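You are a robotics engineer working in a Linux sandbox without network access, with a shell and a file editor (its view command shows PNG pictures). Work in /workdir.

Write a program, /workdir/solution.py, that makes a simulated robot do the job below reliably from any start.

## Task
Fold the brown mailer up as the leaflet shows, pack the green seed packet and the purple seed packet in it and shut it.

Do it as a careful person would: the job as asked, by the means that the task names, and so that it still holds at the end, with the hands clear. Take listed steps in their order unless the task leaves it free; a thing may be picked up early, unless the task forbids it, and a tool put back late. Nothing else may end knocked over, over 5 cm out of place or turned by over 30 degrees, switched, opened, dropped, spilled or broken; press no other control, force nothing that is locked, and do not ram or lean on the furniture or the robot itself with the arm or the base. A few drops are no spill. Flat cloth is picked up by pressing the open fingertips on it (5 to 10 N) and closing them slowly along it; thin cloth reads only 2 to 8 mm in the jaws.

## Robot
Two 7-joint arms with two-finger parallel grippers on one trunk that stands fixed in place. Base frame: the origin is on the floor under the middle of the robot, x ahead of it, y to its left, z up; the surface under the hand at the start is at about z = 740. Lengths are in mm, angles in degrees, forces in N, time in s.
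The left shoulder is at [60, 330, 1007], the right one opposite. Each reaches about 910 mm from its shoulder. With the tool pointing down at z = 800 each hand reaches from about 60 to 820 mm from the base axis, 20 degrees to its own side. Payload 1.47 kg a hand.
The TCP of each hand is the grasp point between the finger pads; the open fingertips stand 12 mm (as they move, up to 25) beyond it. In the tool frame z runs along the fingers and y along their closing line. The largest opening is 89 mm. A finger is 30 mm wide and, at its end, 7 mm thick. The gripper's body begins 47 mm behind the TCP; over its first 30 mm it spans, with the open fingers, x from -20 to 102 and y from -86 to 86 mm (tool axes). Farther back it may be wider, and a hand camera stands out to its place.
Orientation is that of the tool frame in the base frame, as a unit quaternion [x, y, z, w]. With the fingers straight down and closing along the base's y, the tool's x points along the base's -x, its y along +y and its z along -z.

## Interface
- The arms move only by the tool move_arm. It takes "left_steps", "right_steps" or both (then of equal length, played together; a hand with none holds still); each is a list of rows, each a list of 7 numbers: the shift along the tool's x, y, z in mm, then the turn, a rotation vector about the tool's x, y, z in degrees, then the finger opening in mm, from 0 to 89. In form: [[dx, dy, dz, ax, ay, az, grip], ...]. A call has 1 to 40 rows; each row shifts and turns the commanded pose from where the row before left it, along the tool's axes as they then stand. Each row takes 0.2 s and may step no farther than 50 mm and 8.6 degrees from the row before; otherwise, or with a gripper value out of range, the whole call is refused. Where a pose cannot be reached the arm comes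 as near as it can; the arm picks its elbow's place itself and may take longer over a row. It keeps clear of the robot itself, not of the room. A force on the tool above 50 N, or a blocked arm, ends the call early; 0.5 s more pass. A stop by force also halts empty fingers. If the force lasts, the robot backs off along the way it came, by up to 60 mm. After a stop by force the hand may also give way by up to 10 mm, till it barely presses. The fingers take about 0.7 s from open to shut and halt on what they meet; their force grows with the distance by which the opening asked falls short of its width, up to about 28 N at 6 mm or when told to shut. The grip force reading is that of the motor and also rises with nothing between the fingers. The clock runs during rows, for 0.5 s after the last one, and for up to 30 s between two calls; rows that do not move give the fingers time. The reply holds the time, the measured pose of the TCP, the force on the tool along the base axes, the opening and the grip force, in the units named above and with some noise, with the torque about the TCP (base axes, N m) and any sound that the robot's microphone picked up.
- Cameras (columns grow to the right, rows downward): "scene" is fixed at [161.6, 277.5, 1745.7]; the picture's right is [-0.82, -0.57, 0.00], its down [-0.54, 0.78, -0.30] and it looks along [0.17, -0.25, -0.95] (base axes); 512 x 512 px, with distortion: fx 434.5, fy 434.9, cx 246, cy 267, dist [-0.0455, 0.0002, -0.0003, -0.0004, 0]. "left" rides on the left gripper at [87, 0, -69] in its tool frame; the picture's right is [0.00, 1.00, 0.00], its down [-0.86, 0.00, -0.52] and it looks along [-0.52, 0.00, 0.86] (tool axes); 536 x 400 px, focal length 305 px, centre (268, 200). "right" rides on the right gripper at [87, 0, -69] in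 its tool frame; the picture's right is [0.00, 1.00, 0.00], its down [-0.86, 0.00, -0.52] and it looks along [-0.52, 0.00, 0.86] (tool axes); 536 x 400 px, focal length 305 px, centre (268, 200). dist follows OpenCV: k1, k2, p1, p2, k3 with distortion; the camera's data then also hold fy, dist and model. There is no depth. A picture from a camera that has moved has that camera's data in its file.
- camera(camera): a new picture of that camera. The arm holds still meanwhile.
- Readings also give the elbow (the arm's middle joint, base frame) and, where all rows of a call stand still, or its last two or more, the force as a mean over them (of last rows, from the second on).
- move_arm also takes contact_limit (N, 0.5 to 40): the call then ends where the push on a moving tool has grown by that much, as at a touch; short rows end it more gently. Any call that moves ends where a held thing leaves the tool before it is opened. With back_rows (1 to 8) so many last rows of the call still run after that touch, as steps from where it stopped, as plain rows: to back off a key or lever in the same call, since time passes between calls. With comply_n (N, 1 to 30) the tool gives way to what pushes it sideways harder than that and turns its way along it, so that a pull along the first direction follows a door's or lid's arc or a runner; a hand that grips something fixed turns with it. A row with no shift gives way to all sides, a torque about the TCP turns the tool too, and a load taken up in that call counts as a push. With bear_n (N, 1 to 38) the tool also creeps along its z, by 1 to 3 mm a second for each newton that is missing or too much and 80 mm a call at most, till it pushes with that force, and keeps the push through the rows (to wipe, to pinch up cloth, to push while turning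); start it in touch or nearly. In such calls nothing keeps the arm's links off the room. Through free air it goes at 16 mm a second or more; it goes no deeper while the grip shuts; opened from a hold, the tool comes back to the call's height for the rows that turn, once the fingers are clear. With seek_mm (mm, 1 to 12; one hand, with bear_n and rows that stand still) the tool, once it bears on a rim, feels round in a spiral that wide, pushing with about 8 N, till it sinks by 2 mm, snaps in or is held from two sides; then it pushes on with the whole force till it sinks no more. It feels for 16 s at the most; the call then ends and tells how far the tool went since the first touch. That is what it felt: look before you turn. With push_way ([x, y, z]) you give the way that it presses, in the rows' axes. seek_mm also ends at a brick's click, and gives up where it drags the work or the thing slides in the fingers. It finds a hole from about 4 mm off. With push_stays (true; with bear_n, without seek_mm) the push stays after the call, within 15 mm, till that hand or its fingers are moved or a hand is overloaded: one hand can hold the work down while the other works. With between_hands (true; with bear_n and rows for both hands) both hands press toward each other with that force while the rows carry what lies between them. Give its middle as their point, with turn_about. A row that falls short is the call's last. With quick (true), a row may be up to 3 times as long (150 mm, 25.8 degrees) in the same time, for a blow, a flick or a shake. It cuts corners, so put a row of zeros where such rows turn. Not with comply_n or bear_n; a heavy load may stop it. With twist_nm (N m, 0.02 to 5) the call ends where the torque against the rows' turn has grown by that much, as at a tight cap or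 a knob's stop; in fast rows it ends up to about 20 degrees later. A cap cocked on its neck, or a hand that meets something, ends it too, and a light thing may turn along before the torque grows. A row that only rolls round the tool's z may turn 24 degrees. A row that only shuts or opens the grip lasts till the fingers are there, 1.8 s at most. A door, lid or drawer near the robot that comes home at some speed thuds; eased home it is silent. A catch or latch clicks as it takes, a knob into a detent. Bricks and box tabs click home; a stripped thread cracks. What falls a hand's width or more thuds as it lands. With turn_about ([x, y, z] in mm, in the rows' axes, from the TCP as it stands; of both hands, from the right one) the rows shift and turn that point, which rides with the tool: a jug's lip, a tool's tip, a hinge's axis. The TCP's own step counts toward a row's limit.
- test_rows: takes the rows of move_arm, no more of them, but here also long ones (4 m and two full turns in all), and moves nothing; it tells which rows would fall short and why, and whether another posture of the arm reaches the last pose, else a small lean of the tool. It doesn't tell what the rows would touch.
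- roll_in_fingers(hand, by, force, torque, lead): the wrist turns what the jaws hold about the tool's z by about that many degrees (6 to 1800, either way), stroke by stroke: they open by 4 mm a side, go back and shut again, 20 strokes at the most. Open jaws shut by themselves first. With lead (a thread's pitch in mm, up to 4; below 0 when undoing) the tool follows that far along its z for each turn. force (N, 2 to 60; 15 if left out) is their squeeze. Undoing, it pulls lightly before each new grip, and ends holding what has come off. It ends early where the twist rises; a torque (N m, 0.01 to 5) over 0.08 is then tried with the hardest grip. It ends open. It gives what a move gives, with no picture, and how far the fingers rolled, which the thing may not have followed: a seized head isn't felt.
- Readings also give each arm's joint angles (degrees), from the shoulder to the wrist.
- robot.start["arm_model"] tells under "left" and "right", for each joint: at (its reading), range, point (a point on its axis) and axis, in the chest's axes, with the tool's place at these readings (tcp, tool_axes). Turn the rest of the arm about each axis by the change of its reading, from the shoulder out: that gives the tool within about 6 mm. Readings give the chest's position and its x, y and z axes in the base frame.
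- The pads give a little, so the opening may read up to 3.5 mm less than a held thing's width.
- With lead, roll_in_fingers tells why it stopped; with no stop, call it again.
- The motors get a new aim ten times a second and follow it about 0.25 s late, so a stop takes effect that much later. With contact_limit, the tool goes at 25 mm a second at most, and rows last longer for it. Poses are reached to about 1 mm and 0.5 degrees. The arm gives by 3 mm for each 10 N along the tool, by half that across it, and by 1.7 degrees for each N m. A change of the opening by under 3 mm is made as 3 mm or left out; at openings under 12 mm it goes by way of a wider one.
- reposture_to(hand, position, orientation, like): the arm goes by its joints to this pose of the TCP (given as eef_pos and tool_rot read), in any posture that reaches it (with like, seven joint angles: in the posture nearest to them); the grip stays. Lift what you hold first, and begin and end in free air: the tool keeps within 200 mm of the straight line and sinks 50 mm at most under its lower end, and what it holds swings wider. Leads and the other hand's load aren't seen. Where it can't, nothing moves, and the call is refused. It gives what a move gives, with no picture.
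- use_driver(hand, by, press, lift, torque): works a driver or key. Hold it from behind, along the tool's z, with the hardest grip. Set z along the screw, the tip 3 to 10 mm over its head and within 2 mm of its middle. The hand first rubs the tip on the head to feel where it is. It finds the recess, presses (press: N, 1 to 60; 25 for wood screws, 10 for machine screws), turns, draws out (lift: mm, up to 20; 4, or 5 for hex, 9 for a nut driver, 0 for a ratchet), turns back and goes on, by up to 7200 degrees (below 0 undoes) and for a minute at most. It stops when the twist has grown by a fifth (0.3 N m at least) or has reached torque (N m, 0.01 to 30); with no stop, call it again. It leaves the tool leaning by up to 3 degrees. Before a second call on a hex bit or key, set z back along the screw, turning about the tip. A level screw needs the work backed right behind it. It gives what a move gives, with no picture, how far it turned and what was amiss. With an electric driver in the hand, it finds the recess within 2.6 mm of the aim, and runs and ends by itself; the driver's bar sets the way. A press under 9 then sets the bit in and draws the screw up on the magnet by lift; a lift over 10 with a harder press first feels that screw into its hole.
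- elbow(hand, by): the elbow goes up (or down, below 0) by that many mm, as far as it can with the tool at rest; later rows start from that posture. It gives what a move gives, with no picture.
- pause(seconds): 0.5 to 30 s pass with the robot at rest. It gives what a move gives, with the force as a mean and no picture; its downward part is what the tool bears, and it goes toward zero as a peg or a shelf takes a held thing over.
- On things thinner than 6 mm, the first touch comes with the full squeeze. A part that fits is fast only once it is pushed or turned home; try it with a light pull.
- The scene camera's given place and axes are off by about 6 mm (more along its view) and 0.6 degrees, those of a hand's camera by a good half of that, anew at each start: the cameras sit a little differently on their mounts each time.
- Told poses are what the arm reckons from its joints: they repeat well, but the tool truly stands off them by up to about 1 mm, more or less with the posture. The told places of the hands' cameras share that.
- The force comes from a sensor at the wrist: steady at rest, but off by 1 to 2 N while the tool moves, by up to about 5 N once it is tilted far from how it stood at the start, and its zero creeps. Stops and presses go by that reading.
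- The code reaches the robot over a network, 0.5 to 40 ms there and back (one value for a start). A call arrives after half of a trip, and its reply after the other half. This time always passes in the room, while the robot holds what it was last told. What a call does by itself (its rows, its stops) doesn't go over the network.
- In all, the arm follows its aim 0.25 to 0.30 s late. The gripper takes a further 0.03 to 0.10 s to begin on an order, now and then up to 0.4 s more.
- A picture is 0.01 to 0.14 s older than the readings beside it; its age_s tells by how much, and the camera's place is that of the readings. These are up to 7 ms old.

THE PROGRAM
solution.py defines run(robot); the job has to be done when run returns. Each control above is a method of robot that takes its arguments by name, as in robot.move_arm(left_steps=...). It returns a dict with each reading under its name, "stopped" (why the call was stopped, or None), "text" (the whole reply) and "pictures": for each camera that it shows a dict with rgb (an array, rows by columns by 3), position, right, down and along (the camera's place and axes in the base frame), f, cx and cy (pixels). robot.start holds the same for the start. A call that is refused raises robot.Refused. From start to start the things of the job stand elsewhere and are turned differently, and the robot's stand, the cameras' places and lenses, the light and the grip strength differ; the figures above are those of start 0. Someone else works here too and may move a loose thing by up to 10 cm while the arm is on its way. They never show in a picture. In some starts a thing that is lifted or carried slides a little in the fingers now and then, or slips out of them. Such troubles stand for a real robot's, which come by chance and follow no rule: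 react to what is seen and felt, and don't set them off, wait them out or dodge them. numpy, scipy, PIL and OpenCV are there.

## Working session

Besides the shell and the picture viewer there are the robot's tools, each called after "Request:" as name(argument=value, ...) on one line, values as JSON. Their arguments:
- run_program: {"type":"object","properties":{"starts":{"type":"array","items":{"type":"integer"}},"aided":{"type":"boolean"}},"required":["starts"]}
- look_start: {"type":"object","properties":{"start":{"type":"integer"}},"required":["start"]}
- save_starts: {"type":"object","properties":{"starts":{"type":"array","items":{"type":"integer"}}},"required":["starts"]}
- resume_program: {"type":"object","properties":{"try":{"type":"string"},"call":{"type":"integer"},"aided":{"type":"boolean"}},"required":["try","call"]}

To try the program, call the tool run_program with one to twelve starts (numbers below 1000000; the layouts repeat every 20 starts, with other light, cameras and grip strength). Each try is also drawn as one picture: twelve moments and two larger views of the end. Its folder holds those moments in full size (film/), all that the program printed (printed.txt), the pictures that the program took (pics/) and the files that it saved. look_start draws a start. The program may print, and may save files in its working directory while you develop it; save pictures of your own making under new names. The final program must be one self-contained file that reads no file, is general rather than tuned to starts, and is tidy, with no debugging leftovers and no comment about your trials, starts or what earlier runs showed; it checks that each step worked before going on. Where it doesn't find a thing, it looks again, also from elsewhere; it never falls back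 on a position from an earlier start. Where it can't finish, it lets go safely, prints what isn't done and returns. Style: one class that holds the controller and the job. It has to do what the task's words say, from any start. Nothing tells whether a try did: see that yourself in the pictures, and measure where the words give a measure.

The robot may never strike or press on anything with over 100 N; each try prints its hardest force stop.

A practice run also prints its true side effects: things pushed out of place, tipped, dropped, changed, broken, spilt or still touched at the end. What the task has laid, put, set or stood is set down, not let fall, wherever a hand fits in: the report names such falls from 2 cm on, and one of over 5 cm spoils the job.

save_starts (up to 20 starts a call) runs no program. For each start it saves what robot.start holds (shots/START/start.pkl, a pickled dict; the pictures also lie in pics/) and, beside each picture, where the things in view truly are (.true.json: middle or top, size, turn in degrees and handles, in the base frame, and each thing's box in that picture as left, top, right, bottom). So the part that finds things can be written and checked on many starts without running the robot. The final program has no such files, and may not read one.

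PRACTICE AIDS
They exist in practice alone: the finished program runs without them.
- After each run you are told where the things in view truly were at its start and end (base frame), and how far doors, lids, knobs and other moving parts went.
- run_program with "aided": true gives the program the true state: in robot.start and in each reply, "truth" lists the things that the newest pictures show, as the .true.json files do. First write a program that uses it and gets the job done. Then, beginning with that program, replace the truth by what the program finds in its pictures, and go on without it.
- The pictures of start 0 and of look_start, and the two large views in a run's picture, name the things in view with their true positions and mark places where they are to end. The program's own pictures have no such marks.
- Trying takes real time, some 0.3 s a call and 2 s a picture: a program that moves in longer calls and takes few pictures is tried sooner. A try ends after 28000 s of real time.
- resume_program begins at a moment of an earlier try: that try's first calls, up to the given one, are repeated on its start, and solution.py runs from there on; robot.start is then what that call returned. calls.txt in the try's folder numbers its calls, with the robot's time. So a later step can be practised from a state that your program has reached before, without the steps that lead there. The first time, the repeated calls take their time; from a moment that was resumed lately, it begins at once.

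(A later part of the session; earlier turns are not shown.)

```bash
cd /workdir; sed -n 1,330p src/e_job.py
```

```text
    # ---------------------------------------------------------------- holding the mailer

    def hover(self, hand, pose):
        """Takes a hand to a mailer-frame pose, and makes sure there that the mailer hasn't moved."""
        confirmed = False
        for _ in range(4):
            place = self.place
            self.travel(hand, self.world(pose))
            if self.duty[OTHER[hand]] or confirmed:
                return
            if not self.glance(hand):
                self.look(hand)
                confirmed = np.abs(self.place - place).max() < 5
            elif np.abs(self.place - place).max() < 5:
                self.place = place
                return
        raise RuntimeError('the mailer does not keep its place')

    def hold(self, hand, pose, push):
        """Presses the mailer down on the table."""
        self.hover(hand, moved(pose, 55 * Z))
        self.go(hand, [moved(pose, 15 * Z)], step=20)
        self.tare(hand)
        self.duty[hand] = 'press'
        self.go(hand, [moved(pose, -8 * Z)], step=4, limit=3)
        self.bear(hand, push)
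        return lowest_tip(self.local(self.measured(hand)))[2] - lowest_tip(pose)[2]

    def pinch(self, hand):
        """Takes the front wall between the fingers; the other hand then lets go of it."""
        if self.duty[hand] == 'pinch':
            return
        s = SIGN[hand]
        pose = opened(wall_pinch(s, bool(self.packed)), 40)
        entry = moved(pose, -30 * cosd(self.angles['front wall']) * X)
        self.hover(hand, moved(entry, (0, 14 * s, 60)))
        self.duty[hand] = 'pinch'
        self.ease(hand, [entry], limit=8)
        self.go(hand, [opened(pose, 14)])
        self.tare(hand)
        if not 1.2 < self.set_grip(hand, 0) < 6:
            raise RuntimeError('the fingers missed the front wall')
        self.angles['front wall'] = 90.0
        if self.duty[OTHER[hand]] == 'pinch':
            self.let_go(OTHER[hand])
        self.bear(hand, 8, level=False)

    def let_go(self, hand):
        if self.duty[hand] == 'pinch':
            self.nudge(hand, 2 * Z)
            self.set_grip(hand, 30)
            self.nudge(hand, (0, 15 * SIGN[hand], 65), step=20)
        elif self.duty[hand]:
            self.bear(hand, 5)
            self.nudge(hand, 45 * Z, step=12)
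        self.duty[hand] = None

    def bring(self, place):
        """Slides the mailer to a place: by its front wall, or pressed under both hands while flat."""
        hands = self.carriers(place)
        if len(hands) == 1:
            self.pinch(hands[0])
            self.withdraw(OTHER[hands[0]])
            self.nudge(hands[0], 3 * Z)
        else:
            for hand in hands:
                self.hold(hand, slide_hold(SIGN[hand]), 8)
        places = self.place + np.linspace(0, 1, 7)[1:, None] * (place - self.place)
        self.move({hand: [self.world(self.local(self.aim[hand]), p) for p in places] for hand in hands},
                  step=12, sweep=4)
        self.place = place
        for hand in hands:
            if self.duty[hand] == 'press':
                self.let_go(hand)
            elif self.reading[hand + '_width'] < 1.2:
                raise RuntimeError('the front wall slipped out of the fingers')
            else:
                self.bear(hand, 8, level=False)
        self.look(self.idle_hand())

    def drive_home(self, hand, poses, most, seconds):
        """Drives a fold on until it resists, and holds it there so that the crease sets."""
        for pose in poses:
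            self.go(hand, [pose], step=8)
            if np.linalg.norm(self.force(hand)) > most:
                break
        self.call('pause', seconds=min(seconds, 30))

    def check(self, name, least):
        if self.angles[name] < least:
            raise RuntimeError(f'the {name} stands at {self.angles[name]:.0f} degrees only')

    # ---------------------------------------------------------------------------- folding

    def fold_front(self, attempt):
        """A pad bites the front wall's edge and lifts it; the finger then folds it well over."""
        ears = [side + ' front ear' for side in SIGN]
        if attempt:
            self.look('right', ('front wall', 0, 100))
            if self.angles['front wall'] < 50:
                self.angles.update(dict.fromkeys(ears, 0.0))
        hand = self.station('front', SIGN)
        s, holder = SIGN[hand], OTHER[hand]
        height = self.hold(holder, BASE_HOLD, 25) + 0.9
        if abs(height) > 1.5 and not attempt:
            self.table += height
            self.calibrate()
        self.travel(hand, self.world(moved(front_bite(s), (-6, 0, 70))))
        self.glance(hand)
        start = 15 if self.is_flat() else self.angles['front wall'] - 15
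        if self.is_flat() and not any(self.lift_edge(hand, bite) for bite in (11, 13, 15)):
            raise RuntimeError('the front wall does not come up')
        self.go(hand, [moved(front_push(s, start), (-14, 0, 30)), moved(front_push(s, start), -8 * X)], step=15)
        self.tare(hand)
        self.go(hand, [front_push(s, a) for a in np.arange(start, 141, 5)], step=8)
        self.drive_home(hand, [front_push(s, a) for a in (145, 149, 153, 157)], 15, 15 + 5 * attempt)
        self.angles.update(dict.fromkeys(ears, -14.0), **{'front wall': 85.0})
        self.go(hand, [front_push(s, a) for a in range(145, 60, -10)], step=12)
        self.nudge(hand, FRONT_RETREAT)
        self.look(hand, ('front wall', 0, 100))
        self.check('front wall', 72)
        self.let_go(holder)

    def lift_edge(self, hand, bite):
        """True if the edge has stayed on the pad all the way up."""
        pose = moved(front_bite(SIGN[hand]), -6 * X)
        self.go(hand, [moved(pose, 25 * Z), moved(pose, 5 * Z)], step=15)
        self.tare(hand)
        self.nudge(hand, -6 * Z, step=3)
        self.bear(hand, 2.5, level=False)
        self.nudge(hand, 6 * X, step=3)
        for _ in range(10):
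            push, _, weight = self.force(hand) * (-1, 1, 1)
            missing = bite - (push - 0.5 * max(0, weight))
            if missing < 0.7:
                break
            self.nudge(hand, (min(2, 0.6 * missing), 0, np.clip(0.2 * (weight - 2), -0.5, 0.5)))
        pose = self.local(self.aim[hand])
        self.go(hand, [moved(pose, (60 - 60 * cosd(a), 0, 60 * sind(a) + 1)) for a in (12, 24, 36, 48)], step=20)
        lifted = self.force(hand)[0] < -1.2
        self.nudge(hand, (-38, 0, 0), step=10)
        return lifted

    def fold_back(self, attempt):
        """The crease is broken by swinging the base up; then the wall is pushed well over."""
        self.look('right' if attempt else self.idle_hand(), ('back wall', 0, 100), ('front wall', 40, 100))
        hand = self.station('back', SIGN)
        s, holder = SIGN[hand], OTHER[hand]
        self.pinch(hand)
        self.look(holder)
        if self.angles['back wall'] < 25:
            self.hold(holder, back_hold(-s), 18)
            grasp = moved(self.local(self.aim[hand]), 2 * Z)
            self.go(hand, [base_raised(grasp, a) for a in range(0, 101, 10)], step=15, rest=10)
            self.go(hand, [base_raised(grasp, a) for a in range(90, 29, -10)], step=15)
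            self.let_go(holder)
            self.go(hand, [base_raised(grasp, a) for a in (20, 10, 0)], step=10)
            self.angles['back wall'] = 40.0
            self.look(holder, ('back wall', 0, 70))
            self.check('back wall', 25)
        self.hold(holder, side_hold(-s), 25)
        self.let_go(hand)
        self.look(hand)
        start = min(self.angles['back wall'] - 8, 65)
        entry = back_entry(s, start)
        self.travel(hand, self.world(entry[0]))
        self.go(hand, entry[1:])
        self.tare(hand)
        self.go(hand, [back_push(s, a) for a in np.arange(start, 141, 5)], step=15)
        self.drive_home(hand, [back_push(s, a) for a in (145, 149, 153, 157)], 13, 15 + 5 * attempt)
        self.go(hand, back_retreat(s), step=12)
        self.angles.update({'back wall': 85.0, 'left back ear': -7.0, 'right back ear': -7.0})
        self.look(hand, ('back wall', 20, 100))
        self.check('back wall', 80)
        self.pinch(hand)
        self.let_go(holder)

    def idle_hand(self):
        return min(SIGN, key=lambda hand: (self.duty[hand] is not None, -SIGN[hand] * self.place[1]))

    def take_up(self, step, sides, *folds):
        """Readies a step on one of these sides: the mailer placed, and pinched by the other hand."""
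        hand = self.station(step, sides)
        self.pinch(OTHER[hand])
        self.look(hand, *((f'{hand} {name}', low, high) for name, low, high in folds))
        return hand

    def sides_without(self, part):
        return [side for side in SIGN if f'{side} {part}' not in self.done]

    def fold_ears(self, attempt):
        """A fingertip sweeps each ear of one side almost flat against its wall."""
        if attempt:
            self.look(self.idle_hand())
        hand = self.take_up('ears', self.sides_without('ears'), ('front ear', -50, 120), ('back ear', -50, 120))
        self.turn_ears_in(hand)
        self.done.add(f'{hand} ears')

    def turn_ears_in(self, hand):
        s, ears = SIGN[hand], {f'{hand} back ear': 1, f'{hand} front ear': -1}
        for seconds in (6, 20, 30):
            short = [name for name in ears if self.angles[name] < 85]
            if not short:
                return
            for name in short:
                start = np.clip(self.angles[name] - 25, -60, 30)
                way = [ear_push(s, ears[name], a) for a in (*np.linspace(start, 90, 10), *range(95, 166, 10))]
                self.travel(hand, self.world(ear_entry(s, ears[name], start)))
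                self.go(hand, way[:1], step=15)
                self.go(hand, way[1:], step=10)
                self.call('pause', seconds=seconds)
                self.go(hand, way[-2:9:-1] + [moved(way[10], (0, 15 * s, 5)), moved(way[10], (0, 60 * s, 70))], step=15)
                self.angles[name] = 92.0
            self.look(hand, *((name, -50, 120) for name in ears))
        for name in ears:
            self.check(name, 80)

    def fold_side(self, attempt):
        """Stands one side wall up, rolls its inner wall down over the ears and seats the tab."""
        sides = self.sides_without('side')
        if attempt:
            self.look(self.idle_hand(), *((f'{side} {part}', 0, 100) for side in sides for part in ('wall', 'inner wall')))
        begun = [side for side in sides if self.angles[f'{side} wall'] > 30]
        hand = self.take_up('side', begun or sides)
        s, wall = SIGN[hand], f'{hand} wall'
        if self.angles[wall] < 30:
            self.look(hand, (f'{hand} front ear', 40, 120), (f'{hand} back ear', 40, 120))
            self.turn_ears_in(hand)
        if self.angles[wall] < LATCHED and len(sides) == 2:
            self.right_back_wall(hand)
        if self.angles[wall] < 30:
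            self.stand_side_up(hand)
        if self.angles[wall] < LATCHED:
            self.clicked = False
            self.roll_side_in(hand, 10 + 5 * attempt)
        else:
            astride = opened(side_clamp(s)[0], 30)
            self.travel(hand, self.world(moved(astride, 66 * Z)))
            self.tare(hand)
            self.ease(hand, [astride])
        self.drag_tab_down(hand)
        self.seat_tab(hand)
        if not self.clicked and attempt < 3:
            raise RuntimeError(f'the {hand} tab has not clicked home')
        self.done.add(f'{hand} side')
        held = ['front wall', 'back wall'] + [name for name in NAMES if hand in name and 'wing' not in name]
        self.angles.update(dict.fromkeys(held, 90.0))
        self.locked.update(held)

    def right_back_wall(self, hand):
        """While the back wall leans back, its ears stand in the way of the rims."""
        way = back_righting(SIGN[hand])
        self.travel(hand, self.world(way[0]))
        self.go(hand, way[1:], step=15, rest=25)
        self.go(hand, way[-2::-1], step=20)
        self.angles['back wall'] = 85.0

    def stand_side_up(self, hand):
        """The holding hand tips the mailer, so that the other can get under its side."""
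        s, holder, wall = SIGN[hand], OTHER[hand], f'{hand} wall'
        sweep, grasp = side_sweep(s), self.local(self.aim[holder])
        self.travel(hand, self.world(moved(sweep[0], 60 * Z)))
        tilted = moved(swung(grasp, -78.5 * s * Y, turn(X, 10 * s)), 2 * Z)
        self.move({hand: [self.world(sweep[0])], holder: [self.world(tilted)]}, step=15, sweep=3)
        self.go(hand, sweep[1:2], step=10)
        self.move({hand: [self.world(sweep[2])], holder: [self.world(grasp)]}, sweep=3)
        self.bear(holder, 12, level=False)
        self.go(hand, sweep[3:5], step=10)
        self.ease(hand, sweep[5:], limit=15, rest=15)
        self.go(hand, sweep[-2:5:-1] + [side_pose(s, 130, 100, 45, 0), side_pose(s, 170, 130, 45, 0)], step=15)
        self.angles.update({wall: 50.0, f'{hand} rim': 35.0, f'{hand} inner wall': 5.0})
        self.look(hand, (wall, 0, 90), (f'{hand} inner wall', 0, 70))
        self.check(wall, 30)

    def roll_side_in(self, hand, seconds):
        """The rim's crease is set first: it then presses the tab into its slot as that comes over it."""
        s = SIGN[hand]
        catch = side_catch(s)
        self.travel(hand, self.world(moved(catch[0], (0, 10 * s, 55))))
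        self.go(hand, catch[:1], step=15)
        self.tare(hand)
        self.ease(hand, catch[1:], limit=15)
        self.drive_home(hand, rim_crease(s), 10, seconds)
        for pose in side_roll(s):
            if np.linalg.norm(self.force(hand)) > 12 or self.reading[hand + '_width'] > self.aim[hand][2] + 10:
                self.set_grip(hand, min(89, self.reading[hand + '_width'] + 15))
                raise RuntimeError(f'the {hand} side jams')
            self.ease(hand, [pose], limit=20, sweep=4)

    def drag_tab_down(self, hand):
        """Clamped against the ears, the inner wall has its tab over the slot; the pads drag it in."""
        wall = f'{hand} wall'
        if self.set_grip(hand, 0) > 20:
            raise RuntimeError(f'the {hand} inner wall does not lie against the ears')
        self.go(hand, side_clamp(SIGN[hand]), sweep=2, rest=1)
        top = self.measured(hand)[0][2]
        for _ in range(12):
            push = self.force(hand)
            if top - self.measured(hand)[0][2] > 3 or np.linalg.norm(push) > 40:
                break
            self.nudge(hand, 0.1 * push * (1, 1, 0) - np.clip(0.25 * (42 - push[2]), 1, 3) * Z)
        self.move({hand: [opened(self.measured(hand), 0)]})
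        self.set_grip(hand, 25)
        self.nudge(hand, 66 * Z, step=20)
        self.angles.update({f'{hand} {part}': 90.0 for part in ('wall', 'rim', 'inner wall', 'front ear', 'back ear')})
        self.look(hand, (wall, 30, 94))
        if self.angles[wall] < LATCHED:
            self.angles.update({f'{hand} rim': 55.0, f'{hand} inner wall': 60.0})
            raise RuntimeError(f'the {hand} side springs open again')
        self.angles[wall] = 90.0

    def seat_tab(self, hand):
        """Presses on the rim, so that the tab goes all the way home."""
        self.travel(hand, *map(self.world, over_rim(SIGN[hand])))
        self.nudge(hand, -27 * Z, step=8)
        self.tare(hand)
        self.bear(hand, 22, level=False)
        if not self.clicked:
            self.bear(hand, 34, level=False)
        self.nudge(hand, 40 * Z, step=15)
        self.angles['back wall'] = 90.0
        self.look(hand, (f'{hand} wall', 30, 94))
        self.check(f'{hand} wall', LATCHED)

    # ---------------------------------------------------------------------------- packing

    def seek_packet(self, colour):
        """Looks over the table, from several places, for a packet that isn't where it was."""
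        self.packets.pop(colour, None)
```

```bash
cd /workdir; sed -n 330,630p src/e_job.py; cat dev/tail.py; cat dev/mk2.py
```

```text
        self.packets.pop(colour, None)
        for hand, y, x in (('right', -150, 440), ('left', 250, 440), ('right', -300, 520), ('right', 30, 360)):
            if not self.duty[hand]:
                self.note_packets(self.overview({hand: y}, x))
            if colour in self.packets:
                return
        raise RuntimeError(f'the {colour} packet is not in sight')

    def grips_for(self, colour, hands):
        """(hand, pose) of the grips on a packet that the arms can make, the roomiest first."""
        x, y, yaw = self.packets[colour]
        grips = []
        for hand, way in ((hand, yaw + half) for hand in hands for half in (0, 180)):
            pose = packet_grip(x, y, way, self.floor_at(x, y), 76)
            spare = self.spare(hand, [pose, moved(pose, 70 * Z)]).min()
            corners = box_points(hand_boxes(pose), CORNERS)
            room = min((corners[:, 2] - self.table - map_value(self.heights, corners)).min(), 0)
            room += min(box_distances(hand_boxes(pose), mailer_points(self.shape())).min() - 10, 0) * 10
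            if spare > 5:
                far = np.linalg.norm(pose[0] - self.arms[hand]['point'][0])
                grips.append((room + min(spare, 30) - far / 10, hand, pose))
        return [grip[1:] for grip in sorted(grips, key=lambda grip: -grip[0])]

    def pick(self, colour, hands):
        """Lifts a packet a little with one of these hands, and returns that hand."""
        for height in (70, 110, 55, 150):
            if colour not in self.packets:
                self.seek_packet(colour)
            grips = self.grips_for(colour, hands)
            if not grips:
                raise RuntimeError(f'the {colour} packet is out of reach')
            hand, pose = grips[0]
            self.let_go(hand)
            self.travel(hand, *(moved(pose, (height + more) * Z) for more in (0, 40)))
            found = self.find_packet(self.snap(hand), colour)
            if not found:
                del self.packets[colour]
                continue
            x, y, yaw = self.packets[colour] = found[0][1]
            aimed = bearing(pose[1][:, 0])
            grip = packet_grip(x, y, aimed + wrap(2 * (yaw - aimed)) / 2, self.floor_at(x, y), 76)
            if np.linalg.norm(grip[0] - pose[0]) < 20:
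                break
        else:
            raise RuntimeError(f'the {colour} packet does not keep its place')
        self.move({hand: [moved(grip, 30 * Z)]}, step=20)
        if not self.move({hand: [grip]}, limit=6):
            raise RuntimeError(f'the fingers met something at the {colour} packet')
        self.load[hand] = colour
        if abs(self.set_grip(hand, 44) - PACKET[1]) > 5:
            raise RuntimeError(f'the fingers missed the {colour} packet')
        self.seated = self.seat_in_hand(hand)
        self.move({hand: [moved(self.aim[hand], 28 * Z)]}, step=10)
        return hand

    def seat_in_hand(self, hand):
        """How far toward the camera and downward from the fingertips the held packet appears."""
        view, (position, axes, _) = self.snap(hand), self.measured(hand)
        level = axes @ turn(Y, 15)
        middle = position + reach(PACKET[1]) * axes[:, 2] - 2 * level[:, 2]
        patches = self.blobs(view, self.load[hand])
        if not patches or self.reading[hand + '_width'] < PACKET[1] - 6:
            raise RuntimeError('the packet is no longer in the fingers')
        outline = max(patches, key=cv2.contourArea)

        def score(v):
            return self.packet_overlap(view, outline, middle + level @ vec(v[0], 0, v[1]), level @ turn(Y, v[2]))

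        return self.climb(score, np.zeros(3), (5, 4, 6))[0][:2]

    def set_down(self, hand, grip, sunk):
        """Lowers the held packet toward a base-frame grip and lets it go. False if it rests too high."""
        if self.move({hand: [moved(grip, (10 + max(0, sunk)) * Z)]}, limit=4):
            self.move({hand: [moved(grip, -5 * Z)]}, step=3, limit=4)
        if self.measured(hand)[0][2] > grip[0][2] + 15 + max(0, sunk):
            self.move({hand: [moved(self.aim[hand], 12 * Z)]})
            return False
        self.set_grip(hand, 62)
        self.load[hand] = None
        self.move({hand: [moved(self.aim[hand], 75 * Z)]}, step=20)
        return True

    def park(self, colour, room, place):
        """Moves a packet to a free spot; room maps the distance from what must stay clear."""
        hand = self.pick(colour, SIGN)
        taken = self.with_packets(self.heights) > 0
        room = np.minimum.reduce([room, distance_to(taken), distance_to(~self.support) + 10,
                                  distance_to(map_of(mailer_points(self.shape())))])
        spots = MAP_POINTS[::3, ::3][room[::3, ::3] > 60]
        worth = np.minimum(np.linalg.norm(spots - place[:2], axis=1), 380) \
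            - 0.3 * np.linalg.norm(spots - self.packets[colour][:2], axis=1)
        grips = [packet_grip(x, y, bearing(vec(x, y, 0) - self.arms[hand]['point'][0]) + aside, self.table + 6, 44)
                 for x, y in spots[np.argsort(-worth)][:90:3] for aside in (0, 45, -45, 90, -90)]
        goals = [moved(grip, 22 * Z) for grip, room in zip(grips, self.clearances(hand, grips)) if room.min() > 0]
        self.travel(hand, *goals[:20])
        self.set_down(hand, moved(self.aim[hand], -28 * Z), 10)
        self.packets[colour] = vec(*self.aim[hand][0][:2], bearing(self.aim[hand][1][:, 0]))
        self.note_packets([self.snap(hand)])

    def pack(self, attempt):
        """Lays the next packet in the middle of the box, the second on the first."""
        colour = next(c for c in COLOURS if c not in self.packed)
        if attempt:
            self.look(self.idle_hand())
        if colour not in self.packets:
            self.seek_packet(colour)
        hands = sorted({hand for hand, _ in self.grips_for(colour, SIGN)},
                       key=lambda h: -SIGN[h] * (self.packets[colour][1] - self.place[1]))
        inside = self.in_box(*self.packets[colour][:2])
        hand = hands[0] if inside and hands else self.station('pack', hands[:1] or ['right'])
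        for h in SIGN:
            self.let_go(h)
        self.look(OTHER[hand])
        self.pick(colour, [hand])
        self.glance(OTHER[hand])
        self.withdraw(OTHER[hand])
        if not inside:
            self.travel(hand, *(self.world(packet_grip(0, 165 * SIGN[hand], 180, z, 44)) for z in (28, 75)))
        self.lay_in(hand)
        self.packets.pop(colour)
        self.look(hand)
        self.set_grip(hand, 89)
        self.note_packets([self.snap(hand)])
        if colour not in self.packets or np.abs(self.in_mailer(*self.packets[colour][:2]) / (12, 35)).max() > 1:
            raise RuntimeError(f'the {colour} packet does not lie in the middle of the box')
        self.packed.append(colour)

    def lay_in(self, hand):
        """Sets the held packet down in the box, clear of where the flap will come."""
        for _ in range(4):
            along, sunk = self.seat_in_hand(hand) - self.seated
            self.travel(hand, self.world(packet_grip(along - 12, 0, 180, 82 + max(0, sunk), 44)))
            place = self.place
            if self.glance(hand) and apart(self.place, place) > 15:
                continue
            along, sunk = self.seat_in_hand(hand) - self.seated
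            grip = self.world(packet_grip(2 + along, 0, 180, self.floor_at(*self.place[:2]) - self.table, 44))
            self.move({hand: [moved(grip, (self.aim[hand][0][2] - grip[0][2]) * Z)]})
            if self.set_down(hand, grip, sunk):
                return
        raise RuntimeError('the packet does not go in')

    # --------------------------------------------------------------------------- shutting

    def turn_wing_in(self, hand):
        s, name = SIGN[hand], f'{hand} wing'
        for seconds in (5, 20, 30):
            if self.angles[name] >= 89:
                return
            start = np.clip(self.angles[name] - 25, 0, 45)
            way = [wing_push(s, a, self.angles['lid']) for a in (*np.linspace(start, 90, 8), *range(95, 166, 10))]
            entry = moved(way[0], 14 * X)
            self.travel(hand, self.world(moved(entry, (0, 40 * s, 10))))
            self.go(hand, [entry] + way, step=10)
            self.call('pause', seconds=seconds)
            self.go(hand, way[-2:7:-1] + [moved(way[8], (0, 15 * s, 5)), moved(way[8], (0, 70 * s, 45))], step=15)
            self.angles[name] = 93.0
            self.look(hand, ('lid', -30, 30), (name, 0, 120))
        self.check(name, 86)

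    def fold_wing(self, attempt):
        """Folds the first wing; its side is then free for a hand that holds the box by the rim."""
        if attempt:
            self.look(self.idle_hand())
        hand = self.take_up('wing', [OTHER[self.station('lid', SIGN)]], ('wing', 0, 120))
        self.turn_wing_in(hand)
        self.done.add(f'{hand} wing')

    def shut(self, attempt):
        """Folds the other wing, creases the flap, tucks it in and presses the lid home."""
        hand = self.sides_without('wing')[0]
        s, holder = SIGN[hand], OTHER[hand]
        tucked = attempt and self.is_tucked(hand)
        if self.angles['lid'] < 10:
            self.station('lid', [hand])
        self.hold(holder, rim_hold(-s), 22)
        self.let_go(hand)
        self.look(hand)
        if tucked:
            self.travel(hand, self.world(moved(lid_press(s, 70, 80, 0), 25 * Z)))
        else:
            if self.angles['lid'] > 10:
                self.raise_lid(hand)
            self.turn_wing_in(hand)
            if self.angles['flap'] < 55:
                self.crease_flap(hand)
            self.tip_lid(hand)
            self.tuck(hand)
        self.press_lid(hand)
        self.let_go(holder)
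        if not self.is_tucked(hand):
            raise RuntimeError('the lid springs open again')

    def is_tucked(self, hand):
        self.look(hand, *[('lid', -50, 94), ('flap', 0, 110)] * 2)
        return self.angles['lid'] > TUCKED and self.angles['flap'] > TUCKED

    def raise_lid(self, hand):
        """Pushes a half-shut lid back until it stays upright, so that all can be done again."""
        way = [lid_lift(lid, self.angles['flap']) for lid in np.linspace(self.angles['lid'], -50, 10)]
        self.travel(hand, self.world(moved(way[0], (-15, 0, 60))))
        self.ease(hand, [moved(way[0], -15 * X)], limit=8)
        self.go(hand, way, step=15, rest=10)
        self.go(hand, way[-2:2:-1] + [moved(way[3], (-25, 0, 50))], step=15)
        self.angles['lid'] = 0.0
        self.look(hand, *[('lid', -50, 40), ('flap', 0, 100)] * 2, (f'{hand} wing', 45, 120))

    def crease_flap(self, hand):
        """Pinches the flap and lays the lid back under it."""
        s, lid = SIGN[hand], self.angles['lid']
        pose = flap_pinch(s, lid, lid + self.angles['flap'], 40)
        self.travel(hand, self.world(moved(pose, -50 * pose[1][:, 2])))
        self.ease(hand, [pose], limit=8)
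        if not 1.2 < self.set_grip(hand, 0) < 6:
            raise RuntimeError('the fingers missed the flap')
        tilt = lid + self.angles['flap']
        self.go(hand, [flap_pinch(s, lid + k * (-90 - lid), tilt + k * (30 - tilt)) for k in np.linspace(0, 1, 11)],
                step=12, rest=15)
        self.go(hand, [flap_pinch(s, a, 28) for a in range(-80, -39, 10)], step=15)
        self.set_grip(hand, 30)
        self.move({hand: [moved(self.aim[hand], -50 * self.aim[hand][1][:, 2])]})
        self.angles.update({'lid': -40.0, 'flap': 64.0})
        self.look(hand, ('lid', -70, 20), ('flap', 0, 100))
        self.check('flap', 45)

    def tip_lid(self, hand):
        """Pushes the lid far enough forward that it stays leaning over the box."""
        start = self.angles['lid']
        entry = moved(lid_push(start), 14 * X)
        self.travel(hand, self.world(moved(entry, 70 * Z)))
        self.go(hand, [entry], step=20)
        self.go(hand, [lid_push(a) for a in np.linspace(start, 70, 10)], step=15, rest=5)
        self.go(hand, [lid_push(a) for a in range(60, 11, -12)] + [moved(lid_push(12), (10, 0, 50))], step=15)
        self.angles['lid'] = 29.0
        self.look(hand, ('lid', -30, 60), ('flap', 30, 100))
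        self.check('lid', 18)

    def tuck(self, hand):
        """Guides the flap in behind the front wall while the lid comes down."""
        s, lid, flap = SIGN[hand], self.angles['lid'], self.angles['flap']
        entry = tuck_grip(s, lid, flap, np.interp(lid + flap, (90, 150), (-20, 10)), slack=16)
        self.travel(hand, self.world(moved(entry, 45 * Z)))
        self.ease(hand, [entry], limit=8)
        self.ease(hand, tuck_way(s, lid), step=5, sweep=4)
        self.ease(hand, lid_way(s), step=5, sweep=4)

    def press_lid(self, hand):
        """The height at which the finger comes to rest tells whether the lid is flush."""
        home = lid_press(SIGN[hand], 93, 80, 0)
        for limit in (6, 9):
            self.go(hand, [home], step=3, limit=limit)
            gap = self.local(self.measured(hand))[0][2] - home[0][2]
            if gap < 6:
                break
        self.nudge(hand, 60 * Z, step=15)
        self.angles.update({'lid': 90.0, 'flap': 90.0})
        if gap >= 6:
            raise RuntimeError('the lid does not go home')

    # ---------------------------------------------------------------------------- the job

    def steps(self):
        return [('find the mailer', lambda attempt: self.survey()),
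                ('fold the front wall up', self.fold_front),
                ('fold the back wall up', self.fold_back),
                ('turn the first two ears in', self.fold_ears),
                ('turn the other two ears in', self.fold_ears),
                ('fold the first side', self.fold_side),
                ('fold the second side', self.fold_side),
                ('pack the green packet', self.pack),
                ('pack the purple packet', self.pack),
                ('fold the first wing', self.fold_wing),
                ('shut the lid', self.shut)]

    def perform(self, title, step):
        """Tries a step several times, each try from a fresh look. True once it has worked."""
        for attempt in range(5):
            try:
                step(attempt)
                self.shunned = []
                return True
            except (RuntimeError, self.robot.Refused) as trouble:
                print(f'{title}: {trouble}')
                self.back_off()
        return False

    def run(self):
        left = self.steps()
        while left and self.perform(*left[0]):
            left.pop(0)
        for hand in SIGN:
            self.withdraw(hand)
        print('Not done: ' + ', '.join(title for title, _ in left) if left else 'The mailer is packed and shut.')


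def run(robot):
    Packer(robot).run()


# ======================================================================= development harness
import base64, builtins, pickle, time, traceback, zlib
NOTES = []


def print(*a):
    text = ' '.join(map(str, a)); NOTES.append(text)
    if not text.startswith(('  [', '==', '  calib', '  packets', '    ')) or 'FAILS' in text or 'park' in text or 'thud' in text or ('stopped=' in text and 'held thing' not in text and 'stopped=None' not in text):
        builtins.print(text[:500])

np.set_printoptions(precision=1, suppress=True, linewidth=200)
TRUE_NAME = {'lid wing': 'wing', 'wall top': 'rim', 'outer wall': 'wall', 'tuck flap': 'flap', 'tuck': 'flap'}
SHORT = lambda n: ''.join(w[0] for w in n.split()).upper().replace('LW', 'LWi' if 'wing' in n else 'LW').replace('RW', 'RWi' if 'wing' in n else 'RW')


def digest(truth):
    things = truth['things'] if isinstance(truth, dict) else (truth or [])
    out = dict(angles={}, packets=[], place=None)
    for t in things:
        n = t['name']
        if n == 'brown mailer':
            out['place'] = vec(*t['centre'][:2], wrap(t['yaw'] + 90)); out['tilt'] = t['tilt']
        elif n == 'seed packet':
            out['packets'].append((*t['centre'], t['yaw'] + 90, t['tilt']))
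        elif n.startswith('brown mailer') and 'now' in t:
            n = n[13:]
            for a, b in TRUE_NAME.items():
                n = n.replace(a, b)
            out['angles'][n] = t['now']
    return out


class Proxy:
    def __init__(s, robot, n):
        s.r, s.n, s.start, s.Refused, s.truth, s.t, s.log = robot, n, robot.start, robot.Refused, None, 0, []

    def __getattr__(s, name):
        def call(**k):
            if TESTROWS and name == 'move_arm' and max(map(len, (v for v in k.values() if isinstance(v, list)))) > 8:
                s.n += 1
                t = s.r.test_rows(**{a: b for a, b in k.items() if a.endswith('steps')})
                'every row' in t['text'] or builtins.print(s.n, t['text'][:300])
            s.n += 1
            r = getattr(s.r, name)(**k)
            s.t = r.get('time_s', s.t)
            if name == 'test_rows':
                if 'every row' not in r['text']:
                    print(f"  [{s.n}] test_rows {r['text'][:130]}")
            elif name == 'camera':
                s.truth = r.get('truth')
            else:
                import inspect
                where = '<'.join(f.function for f in inspect.stack(0)[1:8] if f.function not in ('call', 'move', 'go', 'nudge', 'perform', 'run', 'job'))
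                s.log.append(f"{s.n} {s.t:.0f}s {where} " + ' | '.join(
                    f"{h[0]} {vec(*r[h + '_eef_pos'])} w{r[h + '_width']:.1f} F{vec(*r[h + '_wrist_force'])}" for h in SIGN) + f" {r.get('stopped') or ''} {'CLICK' * ('click' in r['text'])}")
                if r.get('stopped') and 'contact_limit' not in k or 'heard' in r['text'] or 'out of reach' in r['text']:
                    t = r['text']
                    print(f"  [{s.n}] {where}: stopped={r.get('stopped')}", t[t.find('heard'):][:40].split('\n')[0] if 'heard' in t else '', [l for l in t.split('\n') if 'out of reach' in l] or '', *([vec(*r[h + '_joint angles']) for h in SIGN] if 'out of reach' in t else []))
            return r
        return call


class Dev(Packer):
    KEYS = ('arms', 'aim', 'zero', 'duty', 'load', 'white', 'mount', 'table', 'blocked', 'support', 'heights', 'place', 'angles', 'packets', 'packed', 'done', 'seated', 'locked')

    def read_arm(self, hand):
        return None if STATE else super().read_arm(hand)

    def snap(self, hand):
        view = super().snap(hand)
        view['n'] = self.robot.n
        self.seen.append(dict(n=self.robot.n, hand=hand, hands=view['hands'], truth=digest(self.robot.truth), poses={h: self.measured(h) for h in SIGN},
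                              **pickle.loads(pickle.dumps({k: getattr(self, k) for k in ('place', 'angles', 'mount', 'white', 'table', 'packets', 'packed', 'load')}))))
        return view

    def fit(self, *a, **k):
        self.q = super().fit(*a, **k)
        return self.q

    def compare(self, text):
        t = digest(self.robot.truth)
        text += f' q={self.q:.2f} at {self.place}'
        if t['place'] is not None:
            text += f" err {self.place - t['place']}" + (f" tilt {t['tilt']}" if t['tilt'] else '')
        text += ' ' + ' '.join(f"{SHORT(n)}={self.angles[n]:.0f}/{a:.0f}" for n, a in t['angles'].items() if abs(self.angles[n] - a) > (7 if n.endswith(('rim', 'inner wall')) else 3.5) or n in self.asked)
        if not t['angles']:
            text += ' '.join(f"{SHORT(n)}={self.angles[n]:.0f}" for n in self.asked)
        print(text)

    def glance(self, hand, *folds):
        ok = super().glance(hand, *folds)
        self.asked = [f[0] for f in folds]
        self.seen[-1]['folds'] = folds
        self.compare(f"  [{self.robot.n}] {hand[0]} {'sees' if ok else 'FAILS'}")
        return ok

    def move(self, paths, *a, **k):
        r = super().move(paths, *a, **k)
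        import inspect
        stack = [f.function for f in inspect.stack(0)[1:9]]
        if PEEK and set(stack) & set(PEEK) and not {'travel', 'withdraw', 'look', 'pinch', 'bring'} & set(stack):
            hand = next(iter(paths))
            self.robot.camera(camera=hand); t = digest(self.robot.truth); self.seen.append(dict(n=self.robot.n, hand=hand, truth=t, hands=[hand_boxes(self.measured(h)) for h in SIGN],
                **pickle.loads(pickle.dumps({k: getattr(self, k) for k in ('place', 'angles', 'mount', 'white', 'table', 'packets', 'packed', 'load')}))))
            now = {SHORT(n): round(a) for n, a in t['angles'].items()}
            if t['place'] is not None:
                now['at'] = (*np.round(t['place']).astype(int).tolist(), t['tilt'])
            new = {k: v for k, v in now.items() if self.peeked.get(k) != v}; self.peeked.update(now)
            p = self.local(self.measured(hand))
            print(f"    {self.robot.n} {hand[0]} tip{p[0] + p[1][:, 2] * reach(p[2])} w{p[2]:.1f} F{self.force(hand)}", *(f'{k}={v}' for k, v in sorted(new.items())))
        return r

    def calibrate(self):
        try:
            super().calibrate()
        finally:
            self.asked = []
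            self.compare(f"  calibrated table {self.table:.1f} {self.mount['left']} {self.mount['right']}")

    def bring(self, place):
        print(f'  [{self.robot.n}] bring {self.place} -> {place} by {self.carriers(place)}')
        super().bring(place)

    def park(self, colour, *a):
        print(f'  [{self.robot.n}] park {colour} from {self.packets[colour]}')
        super().park(colour, *a)
        print(f'  [{self.robot.n}] parked at {self.packets[colour]}', digest(self.robot.truth)['packets'])

    def seat_in_hand(self, hand):
        r = super().seat_in_hand(hand)
        print(f'  [{self.robot.n}] in hand {vec(*r)}', digest(self.robot.truth)['packets'])
        return r

    def back_off(self):
        print('    ', ' < '.join(f'{f.name}:{f.lineno}' for f in traceback.extract_tb(__import__('sys').exc_info()[2])[:0:-1] if f.name != 'call'), f'[{self.robot.n}]')
        self.fails += 1
        if self.fails > MAX_FAILS:
            raise KeyboardInterrupt
        super().back_off()

    def job(self):
        self.seen, self.fails, self.asked, self.q, first = [], 0, [], 0, 0
        self.peeked = {}
        if STATE:
            state = pickle.loads(zlib.decompress(base64.b64decode(STATE)))
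            first, self.robot.n = state.pop('step'), state.pop('n')
            self.__dict__.update(state)
        try:
            for i, (title, step) in list(enumerate(self.steps()))[first:LAST + 1]:
                print(f'== {i} {title} call {self.robot.n} t={self.robot.t:.0f} cpu={time.process_time():.0f}')
                if not self.perform(title, step):
                    print('GAVE UP'); break
                if self.robot.log[-1].split()[0] != str(self.robot.n):
                    self.reading = self.robot.pause(seconds=0.5)
                pickle.dump({**{k: getattr(self, k) for k in self.KEYS}, 'step': i + 1, 'n': self.robot.n}, open(f'state{i + 1}.pkl', 'wb'))
                if i == 0:
                    print('  packets', self.packets, 'white', self.white)
            else:
                if LAST >= len(self.steps()) - 1:
                    for hand in SIGN:
                        self.withdraw(hand)
                    print(f'ALL DONE t={self.robot.t:.0f} cpu={time.process_time():.0f}')
        except KeyboardInterrupt:
            print('too many failures')
        except Exception:
            print(traceback.format_exc())
        open('notes.txt', 'w').write('\n'.join(NOTES) + '\n')
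        pickle.dump(self.seen, open('seen.pkl', 'wb'))
        open('log.txt', 'w').write('\n'.join(self.robot.log) + '\n')


def run(robot):
    Dev(Proxy(robot, 0)).job()
"""mk2.py [last=N] [fails=N] [from=RUN:STEP] | final : builds solution.py"""
import sys, glob, zlib, base64, pickle
o = dict(a.split('=') for a in sys.argv[1:] if '=' in a)
src = ''.join(open(f'/workdir/src/{n}.py').read() for n in ('a_geometry', 'b_poses', 'c_motion', 'd_vision', 'd2_finding', 'e_job'))
if 'final' not in sys.argv:
    state = None
    if 'from' in o:
        run, step = o['from'].split(':'); raw = open(glob.glob(f'/workdir/runs/{run}*/state{step}.pkl')[0], 'rb').read()
        state = base64.b64encode(zlib.compress(raw)).decode(); print('resume', glob.glob(f'/workdir/runs/{run}*/state{step}.pkl')[0], 'call', pickle.loads(raw)['n'])
    src += f"\nLAST = {o.get('last', 99)}\nMAX_FAILS = {o.get('fails', 0)}\nPEEK = {o['peek'].split(',') if 'peek' in o else None}\nTESTROWS = {o.get('testrows', 0)}\nSTATE = {state!r}\n" + open('/workdir/dev/tail.py').read()
open('/workdir/solution.py', 'w').write(src); compile(src, 's', 'exec')
```

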